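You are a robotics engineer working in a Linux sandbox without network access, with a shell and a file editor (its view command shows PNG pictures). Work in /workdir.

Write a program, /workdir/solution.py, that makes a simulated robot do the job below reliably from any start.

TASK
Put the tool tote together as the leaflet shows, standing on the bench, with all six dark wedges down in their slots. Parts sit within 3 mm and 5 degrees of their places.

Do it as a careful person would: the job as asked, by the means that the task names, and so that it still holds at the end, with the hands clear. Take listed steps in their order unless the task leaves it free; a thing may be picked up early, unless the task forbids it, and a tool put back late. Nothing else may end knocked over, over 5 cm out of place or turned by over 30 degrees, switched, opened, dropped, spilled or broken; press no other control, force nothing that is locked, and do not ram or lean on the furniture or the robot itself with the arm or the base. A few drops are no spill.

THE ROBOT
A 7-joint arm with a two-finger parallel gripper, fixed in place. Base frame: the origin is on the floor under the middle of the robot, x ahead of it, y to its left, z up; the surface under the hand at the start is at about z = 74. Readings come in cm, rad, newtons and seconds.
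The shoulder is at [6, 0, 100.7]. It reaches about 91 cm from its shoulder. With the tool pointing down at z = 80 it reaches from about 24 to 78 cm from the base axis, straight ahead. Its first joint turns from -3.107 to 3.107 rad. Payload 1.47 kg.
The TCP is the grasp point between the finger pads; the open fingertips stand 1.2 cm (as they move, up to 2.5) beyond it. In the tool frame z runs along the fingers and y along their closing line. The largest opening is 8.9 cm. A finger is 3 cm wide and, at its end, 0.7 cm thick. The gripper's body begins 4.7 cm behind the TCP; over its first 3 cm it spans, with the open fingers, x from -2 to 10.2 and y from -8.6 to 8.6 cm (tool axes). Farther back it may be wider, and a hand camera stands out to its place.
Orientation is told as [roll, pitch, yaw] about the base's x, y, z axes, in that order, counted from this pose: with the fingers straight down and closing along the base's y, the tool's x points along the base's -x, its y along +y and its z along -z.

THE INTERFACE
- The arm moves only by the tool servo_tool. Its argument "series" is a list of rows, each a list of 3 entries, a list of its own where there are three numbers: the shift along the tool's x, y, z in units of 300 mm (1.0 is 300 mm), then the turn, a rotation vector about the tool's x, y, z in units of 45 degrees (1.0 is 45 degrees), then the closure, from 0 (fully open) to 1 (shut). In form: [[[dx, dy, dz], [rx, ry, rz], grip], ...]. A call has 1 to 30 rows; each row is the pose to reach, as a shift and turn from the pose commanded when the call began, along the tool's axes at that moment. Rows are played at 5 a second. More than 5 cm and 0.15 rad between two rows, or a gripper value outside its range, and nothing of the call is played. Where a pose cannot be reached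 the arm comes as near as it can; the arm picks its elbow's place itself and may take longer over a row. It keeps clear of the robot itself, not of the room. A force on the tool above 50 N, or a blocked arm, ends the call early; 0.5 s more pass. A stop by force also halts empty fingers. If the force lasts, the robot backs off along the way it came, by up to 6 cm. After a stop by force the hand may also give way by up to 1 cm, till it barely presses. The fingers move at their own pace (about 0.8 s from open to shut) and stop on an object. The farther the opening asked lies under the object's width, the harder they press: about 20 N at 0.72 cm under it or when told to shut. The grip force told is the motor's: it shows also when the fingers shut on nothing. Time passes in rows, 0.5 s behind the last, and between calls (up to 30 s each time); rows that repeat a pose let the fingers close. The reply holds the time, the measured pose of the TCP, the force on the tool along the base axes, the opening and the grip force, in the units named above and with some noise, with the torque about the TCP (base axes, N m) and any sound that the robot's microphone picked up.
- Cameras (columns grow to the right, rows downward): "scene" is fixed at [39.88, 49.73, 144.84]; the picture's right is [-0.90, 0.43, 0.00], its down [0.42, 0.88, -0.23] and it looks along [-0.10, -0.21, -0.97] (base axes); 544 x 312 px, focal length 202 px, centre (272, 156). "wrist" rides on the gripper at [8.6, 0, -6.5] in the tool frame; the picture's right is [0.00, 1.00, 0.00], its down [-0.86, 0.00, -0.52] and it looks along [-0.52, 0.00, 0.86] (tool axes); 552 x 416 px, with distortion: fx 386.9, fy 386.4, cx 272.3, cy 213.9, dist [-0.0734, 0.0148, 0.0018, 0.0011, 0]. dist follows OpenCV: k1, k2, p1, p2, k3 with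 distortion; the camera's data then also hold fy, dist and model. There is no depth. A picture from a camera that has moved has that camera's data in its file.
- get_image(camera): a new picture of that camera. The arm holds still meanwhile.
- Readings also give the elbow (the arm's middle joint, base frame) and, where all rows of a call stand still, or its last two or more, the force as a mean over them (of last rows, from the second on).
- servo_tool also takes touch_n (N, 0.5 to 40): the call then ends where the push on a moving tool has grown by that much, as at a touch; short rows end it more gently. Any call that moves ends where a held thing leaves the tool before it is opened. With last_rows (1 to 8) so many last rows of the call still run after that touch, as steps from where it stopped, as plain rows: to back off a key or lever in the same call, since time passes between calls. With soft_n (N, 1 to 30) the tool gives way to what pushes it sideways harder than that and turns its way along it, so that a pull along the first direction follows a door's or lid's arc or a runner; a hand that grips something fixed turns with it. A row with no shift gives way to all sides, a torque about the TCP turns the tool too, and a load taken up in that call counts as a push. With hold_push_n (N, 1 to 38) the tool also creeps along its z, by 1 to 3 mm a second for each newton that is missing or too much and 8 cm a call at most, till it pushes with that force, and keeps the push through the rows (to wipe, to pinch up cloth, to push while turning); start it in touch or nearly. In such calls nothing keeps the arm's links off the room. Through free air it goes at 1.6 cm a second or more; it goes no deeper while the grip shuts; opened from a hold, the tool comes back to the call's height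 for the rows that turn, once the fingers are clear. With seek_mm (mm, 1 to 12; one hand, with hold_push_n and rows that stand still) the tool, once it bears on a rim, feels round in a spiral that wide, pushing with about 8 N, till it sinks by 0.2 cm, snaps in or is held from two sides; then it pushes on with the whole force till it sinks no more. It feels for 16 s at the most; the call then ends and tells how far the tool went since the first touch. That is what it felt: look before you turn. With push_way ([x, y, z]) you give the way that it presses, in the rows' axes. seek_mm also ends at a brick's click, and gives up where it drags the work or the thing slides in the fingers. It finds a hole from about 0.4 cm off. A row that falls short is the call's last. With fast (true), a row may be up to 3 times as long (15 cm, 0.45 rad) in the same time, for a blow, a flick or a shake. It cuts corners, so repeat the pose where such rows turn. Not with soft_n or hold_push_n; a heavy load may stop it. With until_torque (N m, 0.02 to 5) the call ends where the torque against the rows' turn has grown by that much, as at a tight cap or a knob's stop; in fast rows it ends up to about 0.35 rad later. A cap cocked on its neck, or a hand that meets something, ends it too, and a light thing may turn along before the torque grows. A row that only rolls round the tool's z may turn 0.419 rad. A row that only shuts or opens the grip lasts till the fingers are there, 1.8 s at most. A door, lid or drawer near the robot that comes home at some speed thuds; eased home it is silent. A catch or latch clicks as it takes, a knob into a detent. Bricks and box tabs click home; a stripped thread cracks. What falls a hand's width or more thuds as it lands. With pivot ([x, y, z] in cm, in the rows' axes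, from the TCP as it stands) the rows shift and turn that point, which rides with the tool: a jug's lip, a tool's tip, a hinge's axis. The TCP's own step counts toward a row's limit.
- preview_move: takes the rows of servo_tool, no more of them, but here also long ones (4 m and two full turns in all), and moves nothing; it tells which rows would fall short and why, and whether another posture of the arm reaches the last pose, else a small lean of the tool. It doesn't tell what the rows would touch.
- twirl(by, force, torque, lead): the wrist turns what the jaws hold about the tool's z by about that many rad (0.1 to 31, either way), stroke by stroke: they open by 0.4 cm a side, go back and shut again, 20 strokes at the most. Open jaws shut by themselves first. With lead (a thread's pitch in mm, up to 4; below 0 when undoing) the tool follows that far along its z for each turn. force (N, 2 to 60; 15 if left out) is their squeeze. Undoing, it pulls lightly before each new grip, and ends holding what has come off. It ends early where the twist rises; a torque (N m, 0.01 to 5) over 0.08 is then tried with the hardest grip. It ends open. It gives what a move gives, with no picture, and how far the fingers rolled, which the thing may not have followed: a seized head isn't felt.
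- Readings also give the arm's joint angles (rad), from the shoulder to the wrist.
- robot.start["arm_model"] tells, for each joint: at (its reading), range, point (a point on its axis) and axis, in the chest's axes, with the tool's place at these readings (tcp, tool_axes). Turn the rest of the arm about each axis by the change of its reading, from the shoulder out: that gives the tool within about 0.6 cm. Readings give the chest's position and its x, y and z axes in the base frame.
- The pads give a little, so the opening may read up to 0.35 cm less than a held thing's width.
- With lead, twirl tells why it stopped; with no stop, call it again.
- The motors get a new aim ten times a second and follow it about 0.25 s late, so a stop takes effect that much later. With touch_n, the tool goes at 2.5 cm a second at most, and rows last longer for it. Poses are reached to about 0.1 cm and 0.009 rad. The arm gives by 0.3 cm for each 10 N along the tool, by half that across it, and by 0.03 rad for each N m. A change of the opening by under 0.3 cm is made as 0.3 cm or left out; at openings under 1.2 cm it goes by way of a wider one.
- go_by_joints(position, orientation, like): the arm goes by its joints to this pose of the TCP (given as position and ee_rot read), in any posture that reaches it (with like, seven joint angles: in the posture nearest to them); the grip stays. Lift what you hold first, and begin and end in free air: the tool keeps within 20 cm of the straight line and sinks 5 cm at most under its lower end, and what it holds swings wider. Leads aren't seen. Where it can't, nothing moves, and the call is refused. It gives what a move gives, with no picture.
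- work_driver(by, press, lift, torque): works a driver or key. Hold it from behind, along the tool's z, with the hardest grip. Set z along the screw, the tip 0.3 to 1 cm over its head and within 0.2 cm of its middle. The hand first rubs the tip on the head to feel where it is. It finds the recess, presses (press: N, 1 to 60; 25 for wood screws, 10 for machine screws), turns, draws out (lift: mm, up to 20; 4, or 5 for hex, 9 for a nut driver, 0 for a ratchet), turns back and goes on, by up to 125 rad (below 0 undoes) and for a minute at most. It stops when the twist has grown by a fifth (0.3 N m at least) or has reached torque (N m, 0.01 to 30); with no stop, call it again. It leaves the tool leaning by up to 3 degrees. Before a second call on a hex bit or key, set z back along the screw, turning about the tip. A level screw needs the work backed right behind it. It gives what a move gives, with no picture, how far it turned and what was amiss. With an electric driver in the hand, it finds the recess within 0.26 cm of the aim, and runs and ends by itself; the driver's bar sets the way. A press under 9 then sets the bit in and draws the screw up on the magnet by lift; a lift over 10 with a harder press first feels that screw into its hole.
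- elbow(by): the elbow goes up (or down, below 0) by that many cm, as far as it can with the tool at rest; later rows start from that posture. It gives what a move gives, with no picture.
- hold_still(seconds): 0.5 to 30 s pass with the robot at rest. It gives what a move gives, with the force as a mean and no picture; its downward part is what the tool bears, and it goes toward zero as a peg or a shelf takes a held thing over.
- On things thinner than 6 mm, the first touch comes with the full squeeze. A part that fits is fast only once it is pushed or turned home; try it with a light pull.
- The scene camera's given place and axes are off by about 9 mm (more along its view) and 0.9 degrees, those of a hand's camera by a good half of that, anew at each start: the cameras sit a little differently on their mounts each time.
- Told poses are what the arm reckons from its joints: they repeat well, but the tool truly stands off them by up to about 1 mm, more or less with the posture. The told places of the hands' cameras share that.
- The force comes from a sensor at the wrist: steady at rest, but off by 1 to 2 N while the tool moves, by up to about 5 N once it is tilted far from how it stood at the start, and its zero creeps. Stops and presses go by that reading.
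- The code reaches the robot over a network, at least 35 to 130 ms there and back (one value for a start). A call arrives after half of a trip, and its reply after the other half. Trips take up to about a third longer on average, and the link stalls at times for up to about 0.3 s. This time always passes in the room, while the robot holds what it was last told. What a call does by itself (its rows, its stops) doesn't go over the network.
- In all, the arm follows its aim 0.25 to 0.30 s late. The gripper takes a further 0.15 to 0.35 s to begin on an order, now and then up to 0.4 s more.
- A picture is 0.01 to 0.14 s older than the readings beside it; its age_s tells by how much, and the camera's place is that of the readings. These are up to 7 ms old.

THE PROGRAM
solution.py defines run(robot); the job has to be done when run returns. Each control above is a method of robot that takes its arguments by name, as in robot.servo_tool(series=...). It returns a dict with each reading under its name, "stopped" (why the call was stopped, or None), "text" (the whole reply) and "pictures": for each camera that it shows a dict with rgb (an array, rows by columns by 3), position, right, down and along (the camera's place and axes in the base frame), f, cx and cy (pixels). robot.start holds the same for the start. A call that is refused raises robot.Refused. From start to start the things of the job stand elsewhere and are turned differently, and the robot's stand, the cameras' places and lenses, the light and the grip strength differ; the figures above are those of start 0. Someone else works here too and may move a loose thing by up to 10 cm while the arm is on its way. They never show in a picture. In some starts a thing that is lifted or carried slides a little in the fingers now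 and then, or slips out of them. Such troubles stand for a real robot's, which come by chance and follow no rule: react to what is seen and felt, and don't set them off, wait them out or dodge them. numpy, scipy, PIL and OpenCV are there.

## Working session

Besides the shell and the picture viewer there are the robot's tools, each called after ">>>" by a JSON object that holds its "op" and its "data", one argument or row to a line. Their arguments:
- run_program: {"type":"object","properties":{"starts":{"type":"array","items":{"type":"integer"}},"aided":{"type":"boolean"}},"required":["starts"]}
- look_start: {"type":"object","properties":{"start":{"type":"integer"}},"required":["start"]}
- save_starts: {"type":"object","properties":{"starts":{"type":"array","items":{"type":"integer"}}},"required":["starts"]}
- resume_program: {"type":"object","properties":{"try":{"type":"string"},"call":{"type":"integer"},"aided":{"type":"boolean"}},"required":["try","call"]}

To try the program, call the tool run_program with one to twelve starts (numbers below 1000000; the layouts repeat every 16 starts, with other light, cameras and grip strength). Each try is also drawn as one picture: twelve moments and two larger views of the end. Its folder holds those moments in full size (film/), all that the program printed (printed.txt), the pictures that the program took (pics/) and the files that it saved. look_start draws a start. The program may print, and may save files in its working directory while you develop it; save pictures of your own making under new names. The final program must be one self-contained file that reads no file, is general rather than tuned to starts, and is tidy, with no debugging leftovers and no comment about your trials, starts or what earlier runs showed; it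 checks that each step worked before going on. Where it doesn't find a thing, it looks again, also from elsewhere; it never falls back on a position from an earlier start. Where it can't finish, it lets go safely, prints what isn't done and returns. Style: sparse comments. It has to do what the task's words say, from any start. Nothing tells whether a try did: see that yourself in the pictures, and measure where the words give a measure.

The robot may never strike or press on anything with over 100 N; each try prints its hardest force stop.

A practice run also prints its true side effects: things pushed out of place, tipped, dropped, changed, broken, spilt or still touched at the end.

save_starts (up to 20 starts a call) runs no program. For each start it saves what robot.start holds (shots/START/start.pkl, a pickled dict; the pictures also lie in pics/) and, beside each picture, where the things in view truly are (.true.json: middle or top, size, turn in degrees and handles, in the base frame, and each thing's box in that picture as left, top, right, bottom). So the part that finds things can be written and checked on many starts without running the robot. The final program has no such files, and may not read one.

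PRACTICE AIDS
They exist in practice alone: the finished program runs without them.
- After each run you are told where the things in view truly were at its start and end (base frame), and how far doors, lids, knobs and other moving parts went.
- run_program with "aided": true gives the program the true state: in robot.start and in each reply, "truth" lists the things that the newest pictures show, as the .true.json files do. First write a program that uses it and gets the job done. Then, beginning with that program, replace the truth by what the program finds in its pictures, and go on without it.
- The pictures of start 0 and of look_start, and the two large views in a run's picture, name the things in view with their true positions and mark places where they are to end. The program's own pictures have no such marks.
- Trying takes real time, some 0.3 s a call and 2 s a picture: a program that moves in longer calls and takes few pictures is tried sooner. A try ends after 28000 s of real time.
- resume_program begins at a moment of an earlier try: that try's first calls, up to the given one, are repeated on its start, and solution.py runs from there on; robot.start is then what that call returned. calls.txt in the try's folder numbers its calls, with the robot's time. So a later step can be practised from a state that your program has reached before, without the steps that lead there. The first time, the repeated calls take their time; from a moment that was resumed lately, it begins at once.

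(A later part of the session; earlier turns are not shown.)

View /workdir/tmp/v.png

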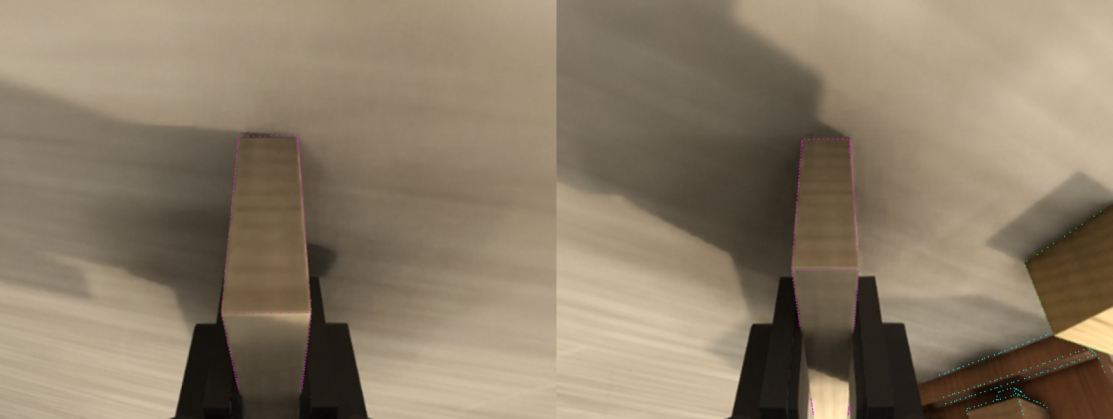

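```bash
cd /workdir; wc -l src/*; cat src/10_geom.py src/20_vision.py
```

```text
  247 src/10_geom.py
  338 src/20_vision.py
  164 src/30_arm.py
  112 src/40_bench.py
  216 src/45_lookout.py
  317 src/50_plan.py
  357 src/60_job.py
   74 src/x_base.py
 1825 total
"""Assembles the tool tote: ends, four wedges, sides, dividers, handle bar, two wedges.

Lengths are in cm and angles in rad. A pose is a 4x4 matrix in the base frame.
"""
import functools
import itertools

import cv2
import numpy as np
from scipy.spatial import ConvexHull
from scipy.spatial.transform import Rotation

# ---------------------------------------------------------------- geometry

X, Y, Z = np.eye(3)


def pose(R=np.eye(3), t=(0, 0, 0)):
    T = np.eye(4)
    T[:3, :3], T[:3, 3] = R, t
    return T


def shift(*t):
    return pose(t=t if len(t) == 3 else t[0])


def spin(w):
    return pose(cv2.Rodrigues(np.array(w, float))[0])


def spin_about(point, w):
    return shift(point) @ spin(w) @ shift(-np.asarray(point))


def inv(T):
    return pose(T[:3, :3].T, -T[:3, :3].T @ T[:3, 3])


def rigid(T):
    """The pose freed of rounding errors."""
    u, _, v = np.linalg.svd(T[:3, :3])
    return pose(u @ v, T[:3, 3])


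def carry(T, points):
    return np.asarray(points) @ T[:3, :3].T + T[:3, 3]


def rotvec(T):
    return Rotation.from_matrix(T[:3, :3]).as_rotvec()


def norm(v):
    return np.linalg.norm(v, axis=-1)


def unit(v):
    return v / np.maximum(norm(v), 1e-9)[..., None]


def wrap(angle):
    return (angle + np.pi) % (2 * np.pi) - np.pi


def heading(v):
    return np.arctan2(v[1], v[0])


def blend(A, B, k):
    D = inv(A) @ B
    return A @ shift(D[:3, 3] * k) @ spin(rotvec(D) * k)


def line(A, B, step=1.0, turn=0.1):
    """Poses from A (left out) to B."""
    D = inv(A) @ B
    n = int(max(norm(D[:3, 3]) / step, norm(rotvec(D)) / turn, 1) + 0.999)
    return [blend(A, B, k / n) for k in range(1, n + 1)]


def box(x0, x1, y0, y1, z0, z1, z1_far=None):
    z2 = z1 if z1_far is None else z1_far
    return np.array([[x0, y0, z0], [x1, y0, z0], [x1, y1, z0], [x0, y1, z0],
                     [x0, y0, z1], [x1, y0, z1], [x1, y1, z2], [x0, y1, z2]], float)


def mirrored(blocks, axis):
    return blocks + [b * (1 - 2 * axis) for b in blocks]


def planes(blocks):
    a, b, c = (blocks[:, i] for i in ([0, 4, 0, 1, 2, 3], [1, 5, 1, 2, 3, 0], [2, 6, 5, 6, 7, 4]))
    normals = unit(np.cross(b - a, c - a))
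    normals *= np.sign(((a - blocks.mean(1)[:, None]) * normals).sum(2))[..., None]
    return normals, (normals * a).sum(2)


def hidden(normals, offsets, points, eye):
    """Which points have one of these convex blocks between themselves and the eye."""
    flat = normals.reshape(-1, 3).T
    rate = ((eye - points) @ flat).reshape(len(points), -1, 6)
    rate[np.abs(rate) < 1e-9] = 1e-9
    t = (offsets - (points @ flat).reshape(rate.shape)) / rate
    return (np.where(rate < 0, t, 0).max(2).clip(0) < np.where(rate > 0, t, 1).min(2).clip(None, 1)).any(1)


class Solid:
    """A body made of convex blocks."""

    def __init__(self, blocks):
        self.blocks = np.array(blocks)
        self.normals, self.offsets = planes(self.blocks)
        self.skin = self.blocks.reshape(-1, 3)
        self.hull = self.skin[ConvexHull(self.skin).vertices]
        self.low, self.high = self.skin.min(0), self.skin.max(0)
        self.middle, self.radius = (self.low + self.high) / 2, norm(self.high - self.low) / 2

    def distance(self, points):
        heights = (points @ self.normals.reshape(-1, 3).T).reshape(*points.shape[:-1], -1, 6)
        return (heights - self.offsets).max(-1).min(-1)

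    def inside(self, points):
        return self.distance(points) < 1e-6

    def gap(self, other, T, most=4.0):
        """How far it is to another solid that stands at T in this one's frame."""
        if norm(carry(T, other.middle) - self.middle) > self.radius + other.radius + most:
            return most
        for solid, points in ((self, carry(T, other.skin)), (other, carry(inv(T), self.skin))):
            points = points[((points > solid.low - most) & (points < solid.high + most)).all(1)]
            if len(points) and most > 0:
                most = min(most, solid.distance(points).min())
        return most


class Shape(Solid):
    """A kind of thing, with points along its edges and over its skin.

    twins are the half turns that leave it the same, rests the ways it can lie on a bench.
    """

    def __init__(self, name, tone, blocks, twins=(), rests=(), spacing=0.12):
        super().__init__(blocks)
        self.name, self.tone = name, tone
        self.twins = [np.eye(4)] + [spin_about(self.middle, np.pi * axis) for axis in twins]
        self.rests = [self.set_down(spin(w)) for w in [(0, 0, 0), *rests]]
        self.trace_edges(spacing)
        self.cover_skin(1.2 if self.radius > 20 else 0.8)

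    def set_down(self, T):
        x, y, _ = carry(T, self.middle)
        return shift(-x, -y, -carry(T, self.hull)[:, 2].min()) @ T

    def trace_edges(self, spacing):
        angles = (np.arange(24) + 0.37) * np.pi / 12
        pairs = [(i, (i + 1) % 4) for i in range(4)]
        pairs += [(i + 4, j + 4) for i, j in pairs] + [(i, i + 4) for i in range(4)]
        rows = []
        for block, (i, j) in itertools.product(self.blocks, pairs):
            length = norm(block[j] - block[i])
            if length < 0.2:
                continue
            n = max(1, int(length / spacing))
            along = (block[j] - block[i]) / length
            points = block[i] + np.outer((np.arange(n) + 0.5) / n * length, along)
            u = unit(np.cross(along, [0.3, 0.5, 0.8]))
            ring = np.outer(np.cos(angles), u) + np.outer(np.sin(angles), np.cross(along, u))
            for point, solid in zip(points, self.inside(points[:, None] + 0.01 * ring)):
                if solid.sum() not in (0, 12, 24):
                    rows.append([*point, *along, *unit(ring[~solid].mean(0)), np.cos(solid.mean() * np.pi)])
        rows = np.array(rows)
        keys = np.c_[rows[:, :3] * 1.3 / spacing, np.abs(rows[:, 3:6]) * 5].round()
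        rows = rows[np.sort(np.unique(keys, axis=0, return_index=True)[1])]
        self.edges, self.along, self.outward, self.sharpness = rows[:, :3], rows[:, 3:6], rows[:, 6:9], rows[:, 9]
        self.range = 11 / ((np.arange(len(rows)) * 0.618) % 1 + 0.01)  # from afar fewer points will do

    def cover_skin(self, spacing):
        points = []
        for b in self.blocks:
            counts = [int(norm(b[i] - b[0]) / spacing) + 2 for i in (1, 3, 4)]
            u, v, w = (g.reshape(-1, 1) for g in np.meshgrid(*(np.linspace(0, 1, n) for n in counts)))
            low, high = ((b[k] * (1 - u) + b[k + 1] * u) * (1 - v) + (b[k + 3] * (1 - u) + b[k + 2] * u) * v
                         for k in (0, 4))
            points.append((low * (1 - w) + high * w)[(np.c_[u, v, w] % 1 == 0).any(1)])
        points = np.concatenate(points)
        self.skin = points[np.unique((points * 4).round(), axis=0, return_index=True)[1]]


def slotted_tip(x0, y, half, z0, z1):
    near, far, slot = 11.445, 12.725, 0.64
    return [box(x0, near, y - half, y + half, z0, z1), box(far, 14, y - half, y + half, z0, z1),
            box(near, far, y - half, y - slot, z0, z1), box(near, far, y + slot, y + half, z0, z1)]


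def end_blocks():
    def roof(y):
        return 16.4 - (y - 2.6) * 7.2 / 4.3

    return [box(-1.7, 1.7, -6.9, 6.9, 0, 1.2), box(-0.7, 0.7, -6.9, 6.9, 1.2, 2.56),
            box(-0.7, 0.7, -1.26, 1.26, 2.56, 4.04), box(-0.7, 0.7, -2.6, 2.6, 4.04, 13.36),
            box(-0.7, 0.7, -2.6, 2.6, 15.04, 16.4), box(-0.7, -0.65, -1.24, 1.24, 13.36, 15.04),
            *mirrored([box(-0.7, 0.7, 1.24, 2.6, 13.36, 15.04), box(-0.7, 0.7, 3.94, 4.96, 2.56, 4.04),
                       box(-0.7, 0.7, 2.6, 4.96, 4.04, 16.4, roof(4.96)),
                       box(-0.7, 0.2, 4.96, 6.24, 2.56, roof(4.96), roof(6.24)),
                       box(-0.7, 0.7, 6.24, 6.9, 2.56, roof(6.24), 9.2)], Y)]


def wedge_blocks():
    tip = np.r_[box(-0.4, 0.4, -0.4, 0.4, 0, 1)[:4], box(-0.6, 0.6, -0.6, 0.6, 0, 0.6)[4:]]
    return [box(-0.6, 0.6, -1.2, 1.2, 2.2, 4.2), box(-0.6, 0.6, -0.6, 0.6, 0.6, 2.2), tip]


def stand_blocks():
    cuts = [-16.2] + [(i - 2.5) * 5.6 + d for i in range(6) for d in (-0.67, 0.67)] + [16.2]
    return mirrored([box(-16.2, 16.2, 0.67, 1.8, 0, 2.8)], Y) + [
        box(a, b, -0.67, 0.67, 0, 2.8) for a, b in zip(cuts[::2], cuts[1::2])]


QUARTER = np.pi / 2
BOTTOM = Shape('bottom', 'beech', [box(-10, 10, -4.95, 4.95, 2.6, 4)] + mirrored(
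    [box(5.2, 8, -4.95, 4.95, 0, 2.6)] + mirrored(slotted_tip(10, 2.6, 1.3, 2.6, 4), Y), X), [Z])
END = Shape('end', 'cherry', end_blocks(), [], [X * QUARTER, -X * QUARTER, Y * 1.637, Y * -1.637])
SIDE = Shape('side', 'cherry', [box(-10.45, 10.45, -0.6, 0.2, 0, 5.4), box(-2.76, 2.76, 0.2, 0.6, 0, 5.4)]
             + mirrored([box(4.04, 10.45, 0.2, 0.6, 0, 5.4)], X), [Y], [X * QUARTER, -X * QUARTER, Y * QUARTER])
DIVIDER = Shape('divider', 'pine', [box(-5.35, 5.35, -0.6, 0.6, 0, 4)], [X, Y, Z], [X * QUARTER, Y * QUARTER])
HANDLE = Shape('handle bar', 'pine', mirrored(slotted_tip(0, 0, 1.2, 0, 1.6), X), [X, Y, Z], [X * QUARTER])
WEDGE = Shape('wedge', 'walnut', wedge_blocks(), [Z], [Y * QUARTER, X * QUARTER, X * 1.222, X * np.pi], 0.08)
STAND = Shape('key stand', 'deal', stand_blocks(), [Z], spacing=0.2)
LEAFLET = Shape('leaflet', 'paper', [np.r_[box(-21, 21, -9.75, 9.65, 0, 1)[:4], box(-21, 21, 5.4, 5.6, 0, 26.3)[4:]]],
                spacing=0.4)


class Thing:
    def __init__(self, shape, T):
        self.shape, self.T = shape, T
        self.seat = None
        self.lost = False

    @property
    def middle(self):
        return carry(self.T, self.shape.middle)

    @property
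    def skin(self):
        return carry(self.T, self.shape.skin)


# ---------------------------------------------------------------- vision

CAMERA = pose(Rotation.from_matrix([[0, -0.8558, -0.5172], [1, 0, 0], [0, -0.5172, 0.8558]]).as_matrix(),
              (8.63, 0, -6.41))
# Mean and spread of log(R/G), log(G/B) and log(G), counted from the bench's colour.
TONES = {
    'bench': [((0, 0, 0), (.02, .022, .2)), ((.02, .03, -.55), (.025, .035, .3))],
    'grey': [((-.035, -.12, -.2), (.04, .05, .8))],
    'paper': [((-.045, -.1, .33), (.025, .035, .15))],
    'beech': [((.14, .165, .09), (.02, .027, .16)), ((.17, .21, -.55), (.045, .06, .35))],
    'cherry': [((.28, .22, -.2), (.035, .04, .22)), ((.35, .31, -.7), (.06, .08, .45))],
    'pine': [((.02, .063, .27), (.02, .02, .14)), ((.075, .145, -.35), (.035, .05, .27)),
             ((.14, .19, -.45), (.04, .04, .2))],
    'walnut': [((.2, .06, -.87), (.03, .03, .18)), ((.22, .14, -1.2), (.06, .07, .33))],
    'deal': [((.07, .175, .2), (.025, .027, .14)), ((.16, .32, -.55), (.05, .09, .35))],
}
WIDE = (20, 16, 12, 9, 7, 5, 4, 3, 2, 2)
ON_BENCH = np.array([3, 3, 0.02, 0.0005, 0.0005, 0.5])


def tip_reach(opening):
    return np.interp(opening, [0, 1.2, 2.7, 4.5, 6.7, 8.9], [2.45, 2.42, 2.36, 2.2, 1.8, 1.2])


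def finger_blocks(opening, margin=0.0):
    y, tip, m = opening / 2, tip_reach(opening), margin
    return np.array(mirrored([box(-1.5 - m, 1.5 + m, y - m / 3, y + 0.75 + m, tip - 1.9, tip + m),
                              box(-1.5 - m, 1.5 + m, y - m / 3, y + 1.35 + m, -4.7, tip - 1.8 + m)], Y))


def sample(image, uv):
    flat = np.asarray(uv, np.float32).reshape(-1, 2)
    pad = -len(flat) % 512
    grid = np.r_[flat, np.zeros((pad, 2), np.float32)].reshape(-1, 512, 2)
    out = cv2.remap(image, grid, None, cv2.INTER_LINEAR, borderMode=cv2.BORDER_REPLICATE)
    return out.reshape(-1, *image.shape[2:])[:len(flat)].reshape(*uv.shape[:-1], *image.shape[2:])


def tone_shares(colour, burnt):
    """How well each pixel suits each tone. Where a channel is burnt out, its colour is only a lower bound."""
    like = dict.fromkeys(TONES, 0)
    for tone, modes in TONES.items():
        for mean, spread in modes:
            off = (colour - np.float32(mean)) / np.float32(spread)
            off[burnt & (off < 0)] = 0
            like[tone] += (1 + np.einsum('ijk,ijk->ij', off, off) / 4) ** -4 / np.float32(np.prod(spread) ** 0.5)
    ground = like['bench'] + like['grey']
    rivals = 0.15 * (sum(like.values()) - ground)
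    return {tone: l / (l + 0.01 + rivals + (ground - l if tone in ('bench', 'grey') else ground - 0.15 * l))
            for tone, l in like.items()}


class Camera:
    """What is learnt about a camera: how it sits on its mount and how it shows the bench."""

    def __init__(self):
        self.offset, self.bench = np.eye(4), None


class View:
    def __init__(self, picture, camera, opening=None):
        self.camera, self.opening = camera, opening
        axes = np.c_[picture['right'], picture['down'], picture['along']]
        self.told = pose(Rotation.from_matrix(axes).as_matrix(), picture['position'])
        self.tool = self.told @ inv(CAMERA)
        self.focal = np.array([picture['f'], picture.get('fy', picture['f'])])
        self.centre = np.array([picture['cx'], picture['cy']]) - 0.5
        self.dist = picture.get('dist', np.zeros(5))
        rgb = np.asarray(picture['rgb'], np.float32)
        self.size = np.array(rgb.shape[1::-1])
        self.image = cv2.GaussianBlur(rgb, (0, 0), 0.6)
        log = np.log(cv2.GaussianBlur(rgb, (0, 0), 1.0) + 4)
        self.colour = np.dstack([log[..., 0] - log[..., 1], log[..., 1] - log[..., 2], log[..., 1]])
        self.shares = None

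    @property
    def T(self):
        return self.told @ self.camera.offset

    def tone(self, name):
        if self.shares is None:
            colour = self.colour - self.camera.bench
            plain = (np.abs(colour) < [0.025, 0.03, 0.7]).all(2)
            if plain.mean() > 0.1:
                colour[..., 2] -= np.clip(np.percentile(colour[plain, 2], 60), -0.3, 0.3)
            self.shares = tone_shares(colour, self.image[..., [0, 1, 1]] > 250)
            self.shares['paper'] = cv2.morphologyEx(  # the drawings on it count as paper
                self.shares['paper'], cv2.MORPH_CLOSE, cv2.getStructuringElement(cv2.MORPH_CROSS, (91, 91)))
        return self.shares[name]

    def project(self, points):
        c = carry(inv(self.T), points)
        depth = np.maximum(c[..., 2], 1)
        x, y = c[..., 0] / depth, c[..., 1] / depth
        k1, k2, p1, p2, k3 = self.dist
        r2 = np.minimum(x * x + y * y, 2)
        gain = 1 + r2 * (k1 + r2 * (k2 + r2 * k3))
        uv = np.stack([x * gain + 2 * p1 * x * y + p2 * (r2 + 2 * x * x),
                       y * gain + p1 * (r2 + 2 * y * y) + 2 * p2 * x * y], -1) * self.focal + self.centre
        return uv, (c[..., 2] > 3) & (uv > 4).all(-1) & (uv < self.size - 5).all(-1)

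    def outline(self, blocks):
        mask = np.zeros(self.size[::-1], np.uint8)
        for block in blocks:
            if carry(inv(self.T), block)[:, 2].max() > 3:
                cv2.fillConvexPoly(mask, cv2.convexHull(self.project(block)[0].round().astype(np.int32)), 1)
        return mask

    def fingers(self):
        return [] if self.opening is None else carry(self.tool, finger_blocks(self.opening, 0.15))

    def visible(self, thing, others):
        """Indices of the edge points that this picture can show."""
        shape, T, eye = thing.shape, thing.T, self.T[:3, 3]
        index = np.nonzero(norm(carry(T, shape.edges) - eye) < shape.range)[0]
        index = index[self.project(carry(T, shape.edges[index]))[1]]
        lifted = shape.edges + 0.05 * shape.outward
        if len(index):
            index = index[~hidden(shape.normals, shape.offsets, lifted[index], carry(inv(T), eye))]
        if len(index) and self.opening is not None:
            index = index[~hidden(*planes(self.fingers()), carry(T, lifted[index]), eye)]
        ray = carry(T, shape.middle) - eye
        for other in others:
            k = np.clip((other.middle - eye) @ ray / (ray @ ray), 0, 1)
            near = norm(eye + k * ray - other.middle) < other.shape.radius + k * shape.radius + 1
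            if len(index) and near and other is not thing:
                back = inv(other.T)
                index = index[~hidden(other.shape.normals, other.shape.offsets,
                                      carry(back @ T, lifted[index]), carry(back, eye))]
        return index

    def match(self, shape, T, index, span):
        """Seeks each edge point across its edge: offset (px), weight, slope (px per cm), support, rim."""
        points, along, outward = carry(T, shape.edges[index]), *(
            v[index] @ T[:3, :3].T for v in (shape.along, shape.outward))
        rays = points - self.T[:3, 3]
        across = unit(np.cross(rays, along))
        across *= np.where((across * outward).sum(1) < 0, -1, 1)[:, None]
        rim = np.abs((unit(np.cross(across, along)) * outward).sum(1)) < shape.sharpness[index]
        uv, framed = self.project(points)
        tangent = unit(self.project(points + 0.02 * along)[0] - uv)
        normal = tangent[:, ::-1] * [1, -1]
        gain = ((self.project(points + 0.02 * across)[0] - uv) * normal).sum(1) / 0.02
        normal *= np.sign(gain)[:, None]
        steps = np.arange(-span - 2.5, span + 2.6, 0.5)
        spots = uv[:, None] + normal[:, None] * steps[:, None]
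        profile = sum(sample(self.image, spots + k * tangent[:, None]) for k in (-1.5, 0, 1.5)) / 3
        slope = norm(profile[:, 5:-3] - profile[:, 3:-5]) / np.sqrt(profile[:, 4:-4].mean(2) / 120 + 0.1)
        tone = sample(self.tone(shape.tone), spots)
        inner, outer, steps = tone[:, :-8], tone[:, 8:], steps[4:-4]
        fitting = np.where(rim[:, None], (0.15 + 0.85 * inner) * (1 - 0.6 * outer),
                           0.15 + 0.85 * np.minimum(inner, outer))
        if span > 6:  # from afar only the outline can be told from other edges
            fitting = rim[:, None] * np.clip(1.6 * inner, 0, 1) * np.clip(1 - 1.6 * outer, 0, 1)
        merit = slope / (slope + 15) * fitting * np.exp(-0.5 * (steps / (0.6 * span)) ** 2)
        merit = merit[:, 1:-1] * ((slope[:, 1:-1] > slope[:, :-2]) & (slope[:, 1:-1] >= slope[:, 2:]))
        i, j = np.arange(len(index)), merit.argmax(1) + 1
        a, b, c = slope[i, j - 1], slope[i, j], slope[i, j + 1]
        found = framed & (merit.max(1) > 0)
        offset = np.where(found, steps[j] + 0.25 * (a - c) / np.minimum(a - 2 * b + c, -1e-6), span)
        weight = found * np.clip(b / 20, 0, 1) ** 2 * np.clip(fitting[i, j] * 2.5, 0, 1)
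        support = found * np.clip((b - 3) / 7, 0, 1) * np.exp(-0.5 * (offset / 0.9) ** 2)
        support *= np.clip(0.2 + 2 * inner[i, j], 0, 1)
        shaded = outward[:, 2] < -0.4  # lower edges merge with the shadow
        weight *= np.where(shaded, 0.3, 1) / (1 + (offset / ((0.7 if span > 6 else 0.3) * span)) ** 2) ** 2
        return offset, weight, across * np.abs(gain)[:, None], support, rim & ~shaded


class Fit:
    """Draws the edges of things that move as one onto those in some pictures.

    spread holds what is known beforehand: three shifts and three turns, about the axes of the pose `about`.
    """

    def __init__(self, things, views, others, spread=ON_BENCH, about=None, spans=(6, 5, 4, 3, 2, 2), move=np.eye(4)):
        about = shift(things[0].T[:3, 3]) if about is None else about
        others = [other for other in others if other not in things]
        back, stiffness = inv(about), np.diag(np.asarray(spread, float) ** -2)
        for step, span in enumerate(spans):
            if step in (0, len(spans) - 2):
                group = [Thing(thing.shape, move @ thing.T) for thing in things]
                seen = [(view, thing, view.visible(moved, others + group))
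                        for view in views for thing, moved in zip(things, group)]
            so_far = back @ move @ about
            H, g = stiffness.copy(), -stiffness @ np.r_[so_far[:3, 3], rotvec(so_far)]
            support, rims = [np.zeros(0)], [np.zeros(0, bool)]
            for view, thing, index in seen:
                if len(index) > 3:
                    offset, weight, slope, good, rim = view.match(thing.shape, move @ thing.T, index, span)
                    slope = slope @ about[:3, :3]
                    J = np.c_[slope, np.cross(carry(back @ move @ thing.T, thing.shape.edges[index]), slope)]
                    H += J.T @ (J * weight[:, None])
                    g += J.T @ (weight * offset)
                    support.append(good)
                    rims.append(rim)
            change = np.linalg.solve(H, g)
            move = rigid(about @ shift(change[:3]) @ spin(change[3:]) @ back @ move)
        support, rims = np.concatenate(support), np.concatenate(rims)
        self.move, self.T = move, rigid(move @ things[0].T)
        self.count, self.total = rims.sum(), support.sum()
        self.score = support[rims].sum() / (self.count + 3)
        self.doubt = np.sqrt(np.diag(np.linalg.inv(H)))


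def bench_colour(colours):
    """The commonest warm colour among these."""
    colours = colours[(colours[:, 0] > -0.05) & (colours[:, 1] > 0.02)]
    colours = colours[::max(1, len(colours) // 1500)] / [0.015, 0.02, 0.25]
    near = norm(colours[:, None] - colours) < 1.5
    return np.float32(np.median(colours[near[near.sum(1).argmax()]], 0) * [0.015, 0.02, 0.25])


def calibrate(camera, things, views, spans):
    """Fits the camera's offset together with the things' places. Returns how far the bench's height moved."""
    rise = 0.0
    for span in spans:
        n = 7 + 3 * len(things)
        H, g = np.diag(np.r_[[4.0] * 3, [1e4] * 3, 4.0, np.ones(n - 7)]), np.zeros(n)
        for view, (k, thing) in itertools.product(views, enumerate(things)):
            index = view.visible(thing, things)
            if len(index) < 10:
                continue
            offset, weight, slope, _, _ = view.match(thing.shape, thing.T, index, span)
            points = carry(thing.T, thing.shape.edges[index])
            local = slope @ view.T[:3, :3]
            J = np.zeros((len(index), n))
            J[:, :7] = np.c_[-local, -np.cross(carry(inv(view.T), points), local), slope[:, 2]]
            J[:, 7 + 3 * k:10 + 3 * k] = np.c_[slope[:, :2], np.cross(points - thing.T[:3, 3], slope)[:, 2]]
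            H += J.T @ (J * weight[:, None])
            g += J.T @ (weight * offset)
        change = np.linalg.solve(H, g)
        camera.offset = camera.offset @ shift(change[:3]) @ spin(change[3:6])
        for thing, (x, y, turn) in zip(things, change[7:].reshape(-1, 3)):
            thing.T = shift(x, y, change[6]) @ spin_about(thing.T[:3, 3], turn * Z) @ thing.T
        rise += change[6]
    return rise


def floor_grid(low, high, cell):
    return np.stack(np.meshgrid(*(np.arange(a, b, cell) for a, b in zip(low, high))), -1)


def at_height(grid, z):
    return np.concatenate([grid, np.full((*grid.shape[:-1], 1), z)], -1)


def same_both_ways(shape, T):
    return any(abs(rotvec(T @ twin @ inv(T))[2]) > 3 for twin in shape.twins)


def template_peaks(shape, rest, evidence, grid, allowed, count):
    """Allowed places on the grid where slices of the resting shape agree with evidence(height)."""
    cell = grid[0, 1, 0] - grid[0, 0, 0]
    hull = carry(rest, shape.hull)
    top, reach = hull[:, 2].max(), norm(hull[:, :2]).max()
    half = int((reach + 1.5) / cell) + 1
    patch = floor_grid([-half * cell] * 2, [(half + 0.5) * cell] * 2, cell / 2)[:4 * half + 1, :4 * half + 1]
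    layers = []
    for z in [0.5, 3] if shape is LEAFLET else [top - 0.1, 0.55 * top, 0.2 * top][:3 if top > 2 else 1]:
        solid = shape.inside(carry(inv(rest), at_height(patch, z))).astype(np.float32)
        ring = cv2.dilate(solid, np.ones((2 * int(2 / cell) + 1,) * 2)) - cv2.dilate(solid, np.ones((3, 3)))
        if shape is LEAFLET:
            solid, ring = (part * (patch[..., 1] < 0.6 * z - 7) for part in (solid, ring))
        kernel = solid / solid.sum() - (0.3 if layers else 1 if shape is LEAFLET else 0.7) * ring / ring.sum()
        layers.append((kernel * (0.5 if layers else 1), evidence(z)))
    halves = same_both_ways(shape, rest) or (shape is not LEAFLET and top > 5)
    turns = np.arange(0, np.pi if halves else 2 * np.pi, min(0.26, 1.0 / reach))
    best, best_turn = np.full(grid.shape[:2], -9, np.float32), np.zeros(grid.shape[:2])
    for turn in turns:
        warp = cv2.getRotationMatrix2D((2 * half, 2 * half), -np.degrees(turn), 1)
        score = 0
        for kernel, layer in layers:
            turned = cv2.blur(cv2.warpAffine(kernel, warp, kernel.shape), (3, 3))[::2, ::2] * 4
            score = score + cv2.filter2D(layer, -1, turned, borderType=cv2.BORDER_CONSTANT)
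        best_turn[score > best] = turn
        best = np.maximum(best, score)
    best *= allowed * 2 / (len(layers) + 1)
    peaks = []
    for _ in range(count):
        cell_index = np.unravel_index(best.argmax(), best.shape)
        peaks.append((best[cell_index], shift(*grid[cell_index], 0) @ spin(best_turn[cell_index] * Z) @ rest))
        best[norm(grid - grid[cell_index]) < max(1.5, 0.4 * reach)] = -9
    return peaks


def evidence_for(shape, views, others, grid, level):
    """How far the pictures agree that the shape's colour is at some height over the grid."""
    maps = []
    for view in views:
        free = 1 - view.outline(view.fingers()).astype(np.float32)
        for other in others:
            covered = cv2.dilate(view.outline(carry(other.T, other.shape.blocks)), np.ones((5, 5)))
            free *= 1 - covered * (1 if other.shape is LEAFLET else np.minimum(1, 3 * view.tone(other.shape.tone)))
        maps.append(np.dstack([free * view.tone(shape.tone), free]))

    def evidence(z):
        total = np.zeros((*grid.shape[:2], 2))
        for view, both in zip(views, maps):
            uv, framed = view.project(at_height(grid, level + z))
            total = total + sample(both, uv) * framed[..., None]
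        return (total[..., 0] / (total[..., 1] + 0.4)).astype(np.float32)

    return evidence


def turned_round(shape, T):
    return spin_about(carry(T, shape.middle), np.pi * Z) @ T


def best_facing(shape, fit, views, others):
    """Some things look much the same both ways round: takes the way that shows more of their edges."""
    if shape is LEAFLET or same_both_ways(shape, fit.T):
        return fit
    spans = (3, 2, 2) if fit.score > 0.7 else WIDE
    other_way = Fit([Thing(shape, turned_round(shape, fit.T))], views, others, spans=spans)
    return max(fit, other_way, key=lambda f: f.total)


def overlap(shape, T, other):
    return other.shape.inside(carry(inv(other.T) @ T, shape.skin)).mean()


def search(shape, views, others, spot, radius, rests, count=3):
    """Fits of the shape where it may rest within radius of a spot and at its height, best first."""
    reach = radius + min(shape.radius + 2, 24)
    grid = floor_grid(spot[:2] - reach, spot[:2] + reach, 0.3 if shape is WEDGE else 0.8 if shape is LEAFLET else 0.4)
    evidence = functools.lru_cache(None)(evidence_for(shape, views, others, grid, spot[2]))
    allowed, fits = norm(grid - spot[:2]) < radius, []
    peaks = [peak for rest in rests for peak in template_peaks(shape, rest, evidence, grid, allowed, count)]
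    for merit, T in sorted(peaks, key=lambda peak: -peak[0]):
        if merit > 0.12:
            fit = best_facing(shape, Fit([Thing(shape, shift(spot[2] * Z) @ T)], views, others, spans=WIDE), views, others)
            if fit.count > 20 and all(overlap(shape, fit.T, other) < 0.1 for other in others):
                fits.append(fit)
                if fit.score > 0.8 and len(rests) == 1:
                    break
    return sorted(fits, key=lambda f: -f.score)
```

```bash
cd /workdir; cat src/30_arm.py src/40_bench.py
```

```text
# ---------------------------------------------------------------- arm

DOWN = pose(np.diag([-1.0, 1.0, -1.0]))
FULL = 8.88
LOWEST, HIGHEST = np.array([[-1.5, -1.3, -1, 0.6, -1.4, 0.2, -2.65], [2.0, 1.5, 1, 3.08, 1.4, 2.7, 2.65]])


class Trouble(Exception):
    """A step went otherwise than planned."""


class Arm:
    def __init__(self, robot):
        self.robot, self.reply, self.camera = robot, robot.start, Camera()
        model = robot.start['arm_model']
        chest = pose(np.transpose(robot.start['chest axes']), robot.start['chest position'])
        self.zero, self.pivots = np.array(model['at']), carry(chest, model['point'])
        self.axes = unit(np.array(model['axis']) @ chest[:3, :3].T)
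        self.twists = [pose(np.cross(np.eye(3), axis), np.cross(pivot, axis)) * np.c_[[1, 1, 1, 0]]
                       for pivot, axis in zip(self.pivots, self.axes)]
        self.home = chest @ pose(np.transpose(model['tool_axes']), model['tcp'])
        self.shoulder = self.pivots[1]
        self.T, self.asked = self.measured, FULL

    @property
    def measured(self):
        return pose(Rotation.from_euler('xyz', self.reply['ee_rot']).as_matrix(), self.reply['position']) @ DOWN

    @property
    def opening(self):
        return self.reply['opening']

    @property
    def joints(self):
        return np.array(self.reply['joint angles'])

    def forward(self, q):
        """Tool poses, and the joints' pivots and axes, for rows of joint angles."""
        T, pivots, axes = np.tile(np.eye(4), (len(q), 1, 1)), [], []
        for pivot, axis, K, angle in zip(self.pivots, self.axes, self.twists, (q - self.zero).T[..., None, None]):
            pivots.append(T[:, :3, :3] @ pivot + T[:, :3, 3])
            axes.append(T[:, :3, :3] @ axis)
            T = T @ (np.eye(4) + np.sin(angle) * K + (1 - np.cos(angle)) * (K @ K))
        return T @ self.home, np.stack(pivots, 1), np.stack(axes, 1)

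    def solve(self, goals):
        """Joint angles with the elbow up for a stack of tool poses, and which of these are within reach."""
        goals = np.reshape(goals, (-1, 4, 4))
        azimuth = heading((goals[:, :3, 3] - 25 * goals[:, :3, 2] - self.shoulder).T)
        q = np.tile([0, 0.3, 0, 1.5, 0, 1.3, 0], (len(goals), 1))
        q[:, 0], q[:, 6] = azimuth, wrap(azimuth - heading(goals[:, :3, 0].T))
        used = [0, 1, 3, 4, 5, 6]
        for _ in range(12):
            T, pivots, axes = self.forward(q)
            error = np.c_[goals[:, :3, 3] - T[:, :3, 3], 15 * np.cross(T[:, :3, :3], goals[:, :3, :3], axis=1).sum(2)]
            reached = norm(error) < 0.03
            if reached.all():
                break
            J = np.dstack([np.cross(axes, T[:, None, :3, 3] - pivots), 30 * axes])[:, used]
            change = np.linalg.solve(J @ J.transpose(0, 2, 1) + 0.5 * np.eye(6), J @ error[..., None])[..., 0]
            q[:, used] += change / np.maximum(1, np.abs(change).max(1) / 0.6)[:, None]
            q = np.clip(q, LOWEST, HIGHEST)
        return q, reached & (norm((pivots[:, 5] - self.shoulder)[:, :2]) > 15)

    def between(self, qa, qb):
        ends = self.forward(np.array([qa, qb]))[0]
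        sweep = np.abs(qb - qa)
        n = int(max(norm(ends[0, :3, 3] - ends[1, :3, 3]) / 1.8, (sweep[0] + sweep[4:].sum()) / 0.1)) + 2
        return list(self.forward(np.linspace(qa, qb, n))[0])

    def follow(self, poses, opening=None, **options):
        """Plays the poses as rows. Tells whether the last was reached with no stop."""
        if opening is not None:
            self.asked = opening
        for first in range(0, len(poses), 25):
            part = poses[first:first + 25]
            rows = [[(D[:3, 3] / 30).tolist(), (rotvec(D) / (np.pi / 4)).tolist(), 1 - self.asked / FULL]
                    for D in inv(self.T) @ np.array(part)]
            self.reply = self.robot.servo_tool(series=rows, **options)
            self.T = part[-1]
            if self.reply['stopped'] or 'out of reach' in self.reply['text']:
                self.T = self.measured
                return False
        return True

    def move(self, goal, step=1.0, **options):
        return self.follow(line(self.T, goal, step, min(0.1, step / 12)), **options)

    def set_opening(self, opening):
        self.follow([self.T] * 3, opening)

    @property
    def felt(self):
        return np.array(self.reply.get('mean force', self.reply['ft_force']))

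    def force(self):
        self.follow([self.T] * 3)
        return self.felt

    def by_joints(self, goal):
        self.reply = self.robot.go_by_joints(
            position=goal[:3, 3].tolist(), like=self.solve(goal)[0][0].tolist(),
            orientation=Rotation.from_matrix((goal @ DOWN)[:3, :3]).as_euler('xyz').tolist())
        self.T = self.measured

    def picture(self):
        return View(self.robot.get_image(camera='wrist')['pictures']['wrist'], self.camera, self.opening)


@functools.lru_cache(None)
def hand_solids(opening):
    knuckle, half = tip_reach(opening) - 5.9, max(5, opening / 2 + 4.15)
    return Solid(finger_blocks(opening)), Solid([
        box(-2, 2, -half, half, -9, knuckle), box(-3.8, 3.8, -5.2, 5.2, -15, -7.7), box(-5, 5, -5, 5, -31, -15),
        box(6.8, 10.4, -2, 2, -8.8, -4.5), box(2, 8, -1, 1, -15, -7)])


def hand(opening):
    return hand_solids(round(float(opening), 1))


def hand_gap(shape, T, opening, most):
    """How far the hand is from a shape at T in the tool's frame; its body keeps some more room."""
    fingers, body = hand(opening)
    return min(fingers.gap(shape, T, most), body.gap(shape, T, most + 0.4) - 0.4)


# For each shape: the axis that the jaws close along, the width there, and spots for the pads to cover.
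PADS = {
    BOTTOM: [(Y, 2.6, [(x, y, 3.3) for x in (12.5, -12.5) for y in (2.6, -2.6)])],
    END: [(X, 1.4, [(0, 0, 14.6), (0, 5, 7), (0, -5, 7)]), (Z, 1.2, [(1.4, 0, 0.6), (-1.4, 0, 0.6)])],
    SIDE: [(Y, 1.2, [(x, 0, z) for x in (0, -1.3, 1.3, -6, 6, -8.8, 8.8) for z in (1.5, 3.9)]),
           (Z, 5.4, [(x, 0, 2.7) for x in (0, -6, 6, -8.8, 8.8)])],
    DIVIDER: [(Y, 1.2, [(x, 0, z) for x in (0, -3.8, 3.8) for z in (1.4, 2.6)]),
              (Z, 4, [(x, 0, 2) for x in (0, -3.8, 3.8)])],
    HANDLE: [(Y, 2.4, [(x, 0, 0.8) for x in np.linspace(-12, 12, 17)]), (Z, 1.6, [(0, 0, 0.8)])],
    WEDGE: [(Y, 2.4, [(0, 0, 3.2)]), (X, 1.2, [(0, 0, 3.2)])],
}


class Grasps:
    """The ways to hold a shape: tool poses in its frame, with their widths and the pads' area on it."""

    def __init__(self, shape):
        small = shape is WEDGE
        pad = at_height(floor_grid((-1.35, -1.1), (1.4, 2.3), 0.18), 0)[..., [0, 2, 1]].reshape(-1, 3)
        found = []
        for (axis, width, spots), sign, turn in itertools.product(
                PADS[shape], (1, -1), np.linspace(0, 2 * np.pi, 48 if small else 24, endpoint=False)):
            ahead = carry(spin(turn * axis), np.roll(axis, 1))
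            R = np.c_[np.cross(sign * axis, ahead), sign * axis, ahead]
            for spot, bite, aside in itertools.product(
                    spots, (1.2, 0.8, 0.4, 0.1, -0.2) if small else (1.4, 0.9, 0.55, 0.3, 0.1),
                    (0, -0.6, 0.6, -0.9, 0.9, -1.2, 1.2) if small else (0,)):
                G = pose(R, spot) @ shift(aside, 0, bite - 2.35)
                touched = min(shape.inside(carry(G, pad + side * (width / 2 - 0.1) * Y)).sum() for side in (1, -1))
                body = hand(width)[1]
                if touched * 0.18 ** 2 > (0.5 if small else 1.2) and body.gap(shape, inv(G), 0.4) >= 0.4:
                    found.append((G, width, touched * 0.18 ** 2))
        self.G, self.width, self.area = map(np.array, zip(*found))


grasps_of = functools.lru_cache(None)(Grasps)

# ---------------------------------------------------------------- the bench

class Bench:
    """Knows what stands where, and how to get about and look without touching it."""

    def __init__(self, robot):
        self.arm = Arm(robot)
        self.things, self.level, self.floor = [], 74.0, 0.0
        self.bottom = self.held = self.hold = self.first_hold = self.width = self.outline = self.fence = None

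    def of(self, shape):
        return [thing for thing in self.things if thing.shape is shape]

    def set_outline(self, points):
        """The bench reaches at least as far as these points; the hand stays near them and the robot."""
        self.outline = points[ConvexHull(points[:, :2]).vertices, :2]
        self.fence = ConvexHull(np.r_[self.outline, self.arm.shoulder[None, :2]]).equations

    def beyond_fence(self, points):
        return (points[..., :2] @ self.fence[:, :2].T + self.fence[:, 2]).max(-1)

    def room(self, T, opening, most=2.0):
        """The least gap round the hand at T and what it holds."""
        points = carry(T, np.concatenate([solid.hull for solid in hand(opening)]))
        least = min(points[:, 2].min() - self.level - self.floor, 10.5 - self.beyond_fence(points).max(), most)
        if self.held:
            least = min(least, carry(T @ self.hold, self.held.shape.hull)[:, 2].min() - self.level + 0.6)
        for thing in self.things:
            if thing is not self.held:
                there = inv(T) @ thing.T
                least = min(least, hand_gap(thing.shape, there, opening, most))
                if self.held:
                    least = min(least, self.held.shape.gap(thing.shape, inv(self.hold) @ there, most))
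        return least

    def raised(self, T, z, opening, tight):
        """A pose about over T at this height with a clear way between the two, and its joint angles."""
        inward, rise = unit((self.arm.shoulder - T[:3, 3]) * [1, 1, 0]), max(0, z - T[2, 3])
        back = -T[:3, 2] * [1, 1, 0] * min(rise, 8) / max(0.5, -T[2, 2])
        for lean in 0, back, 5 * np.cross(Z, inward), 5 * np.cross(inward, Z):
            options = np.array([shift(k * inward + lean + rise * Z) @ T for k in (0, 1, 2, 4, 7, 11, 16, -5, -10)])
            q, reached = self.arm.solve(options)
            top = options[reached.argmax()]
            if reached.any() and all(self.room(P, opening, 0.7) > tight for P in line(T, top, 1.5)):
                return top, q[reached.argmax()]

    def route(self, goal, opening):
        """The lowest clear way, in two parts: up and across by the joints, then down."""
        here = self.arm.T
        tight = min(self.room(here, opening), self.room(goal, opening), 0.7) - 0.15
        D = inv(here) @ goal
        if norm(D[:3, 3]) < 5 and norm(rotvec(D)) < 0.3:
            if all(self.room(T, opening, 0.7) > tight for T in line(here, goal)):
                return [], line(here, goal)
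        for z in min(here[2, 3], goal[2, 3]) + np.array([0, 1.5, 3, 5, 7, 10, 13, 16, 20, 24, 29, 35]):
            tops = self.raised(here, z, opening, tight), self.raised(goal, z, opening, tight)
            if None in tops:
                continue
            (A, qa), (B, qb) = tops
            across = self.arm.between(qa, qb)[1:-1] + [B]
            if all(self.room(T, opening, 1.3) > 1.2 for T in across[::-1]):
                return line(here, A, 1.5) + [A] + across + [B], line(B, goal, 1.5)
        raise Trouble('no clear way')

    def go(self, poses, opening=None, **options):
        """Follows the poses, minding that what is held stays in the fingers."""
        done = self.arm.follow(poses, opening, **options)
        if self.held:
            self.held.T = self.arm.T @ self.hold
            if not done:
                self.arm.force()
            if self.arm.opening < self.width - 0.55:
                thing, self.held = self.held, None
                thing.lost = True
                raise Trouble(f'the {thing.shape.name} slipped out')
        return done

    def travel(self, goal, opening=None):
        arm = self.arm
        if not self.held and abs(arm.joints[2]) > 0.35 and self.room(arm.T, arm.opening, 4) > 3.5:
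            arm.by_joints(arm.T)
        across, down = self.route(goal, max(arm.opening, opening or 0))
        if self.floor:
            across, down = across + down, []
        if not self.go(across, opening) or not self.go(down, opening, touch_n=12):
            self.go(line(arm.T, shift(2 * Z) @ arm.T))
            raise Trouble('stopped on the way')
        if norm(arm.measured[:3, 3] - goal[:3, 3]) > 0.2:
            arm.T = arm.measured

    def viewpoint(self, target, distance, azimuth, slant=0.55):
        """A free tool pose from which the camera looks at the target, about as asked."""
        asked = np.array(list(itertools.product(np.arange(-7, 9) * np.pi / 8, (0.1, 0.32, 0.55, 0.8), (1, 1.2, 1.5))))
        asked = asked[np.argsort(np.abs(asked[:, 0]) + 2 * np.abs(asked[:, 1] - slant) + 2 * asked[:, 2])]
        poses = np.array([shift(target) @ spin((azimuth + turn) * Z) @ DOWN @ spin((tilt - 0.544) * -Y)
                          @ pose(CAMERA[:3, :3]) @ shift(0, 0, -distance * far) @ inv(CAMERA)
                          for turn, tilt, far in asked])
        for T in poses[self.arm.solve(poses)[1]]:
            eye = (T @ CAMERA)[:3, 3]
            spots = target + np.outer(np.linspace(0.2, 1, 40), eye - target)
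            if self.room(T, FULL) > 1.5 and all(
                    t.lost or t is self.held or t.shape.distance(carry(inv(t.T), spots)).min() > 0.3
                    for t in self.things):
                return T

    def view(self, target, distance, azimuth, slant=0.55):
        T = self.viewpoint(np.asarray(target, float), distance, azimuth, slant)
        if T is None:
            return []
        self.travel(T, FULL)
        return [self.arm.picture()]
```

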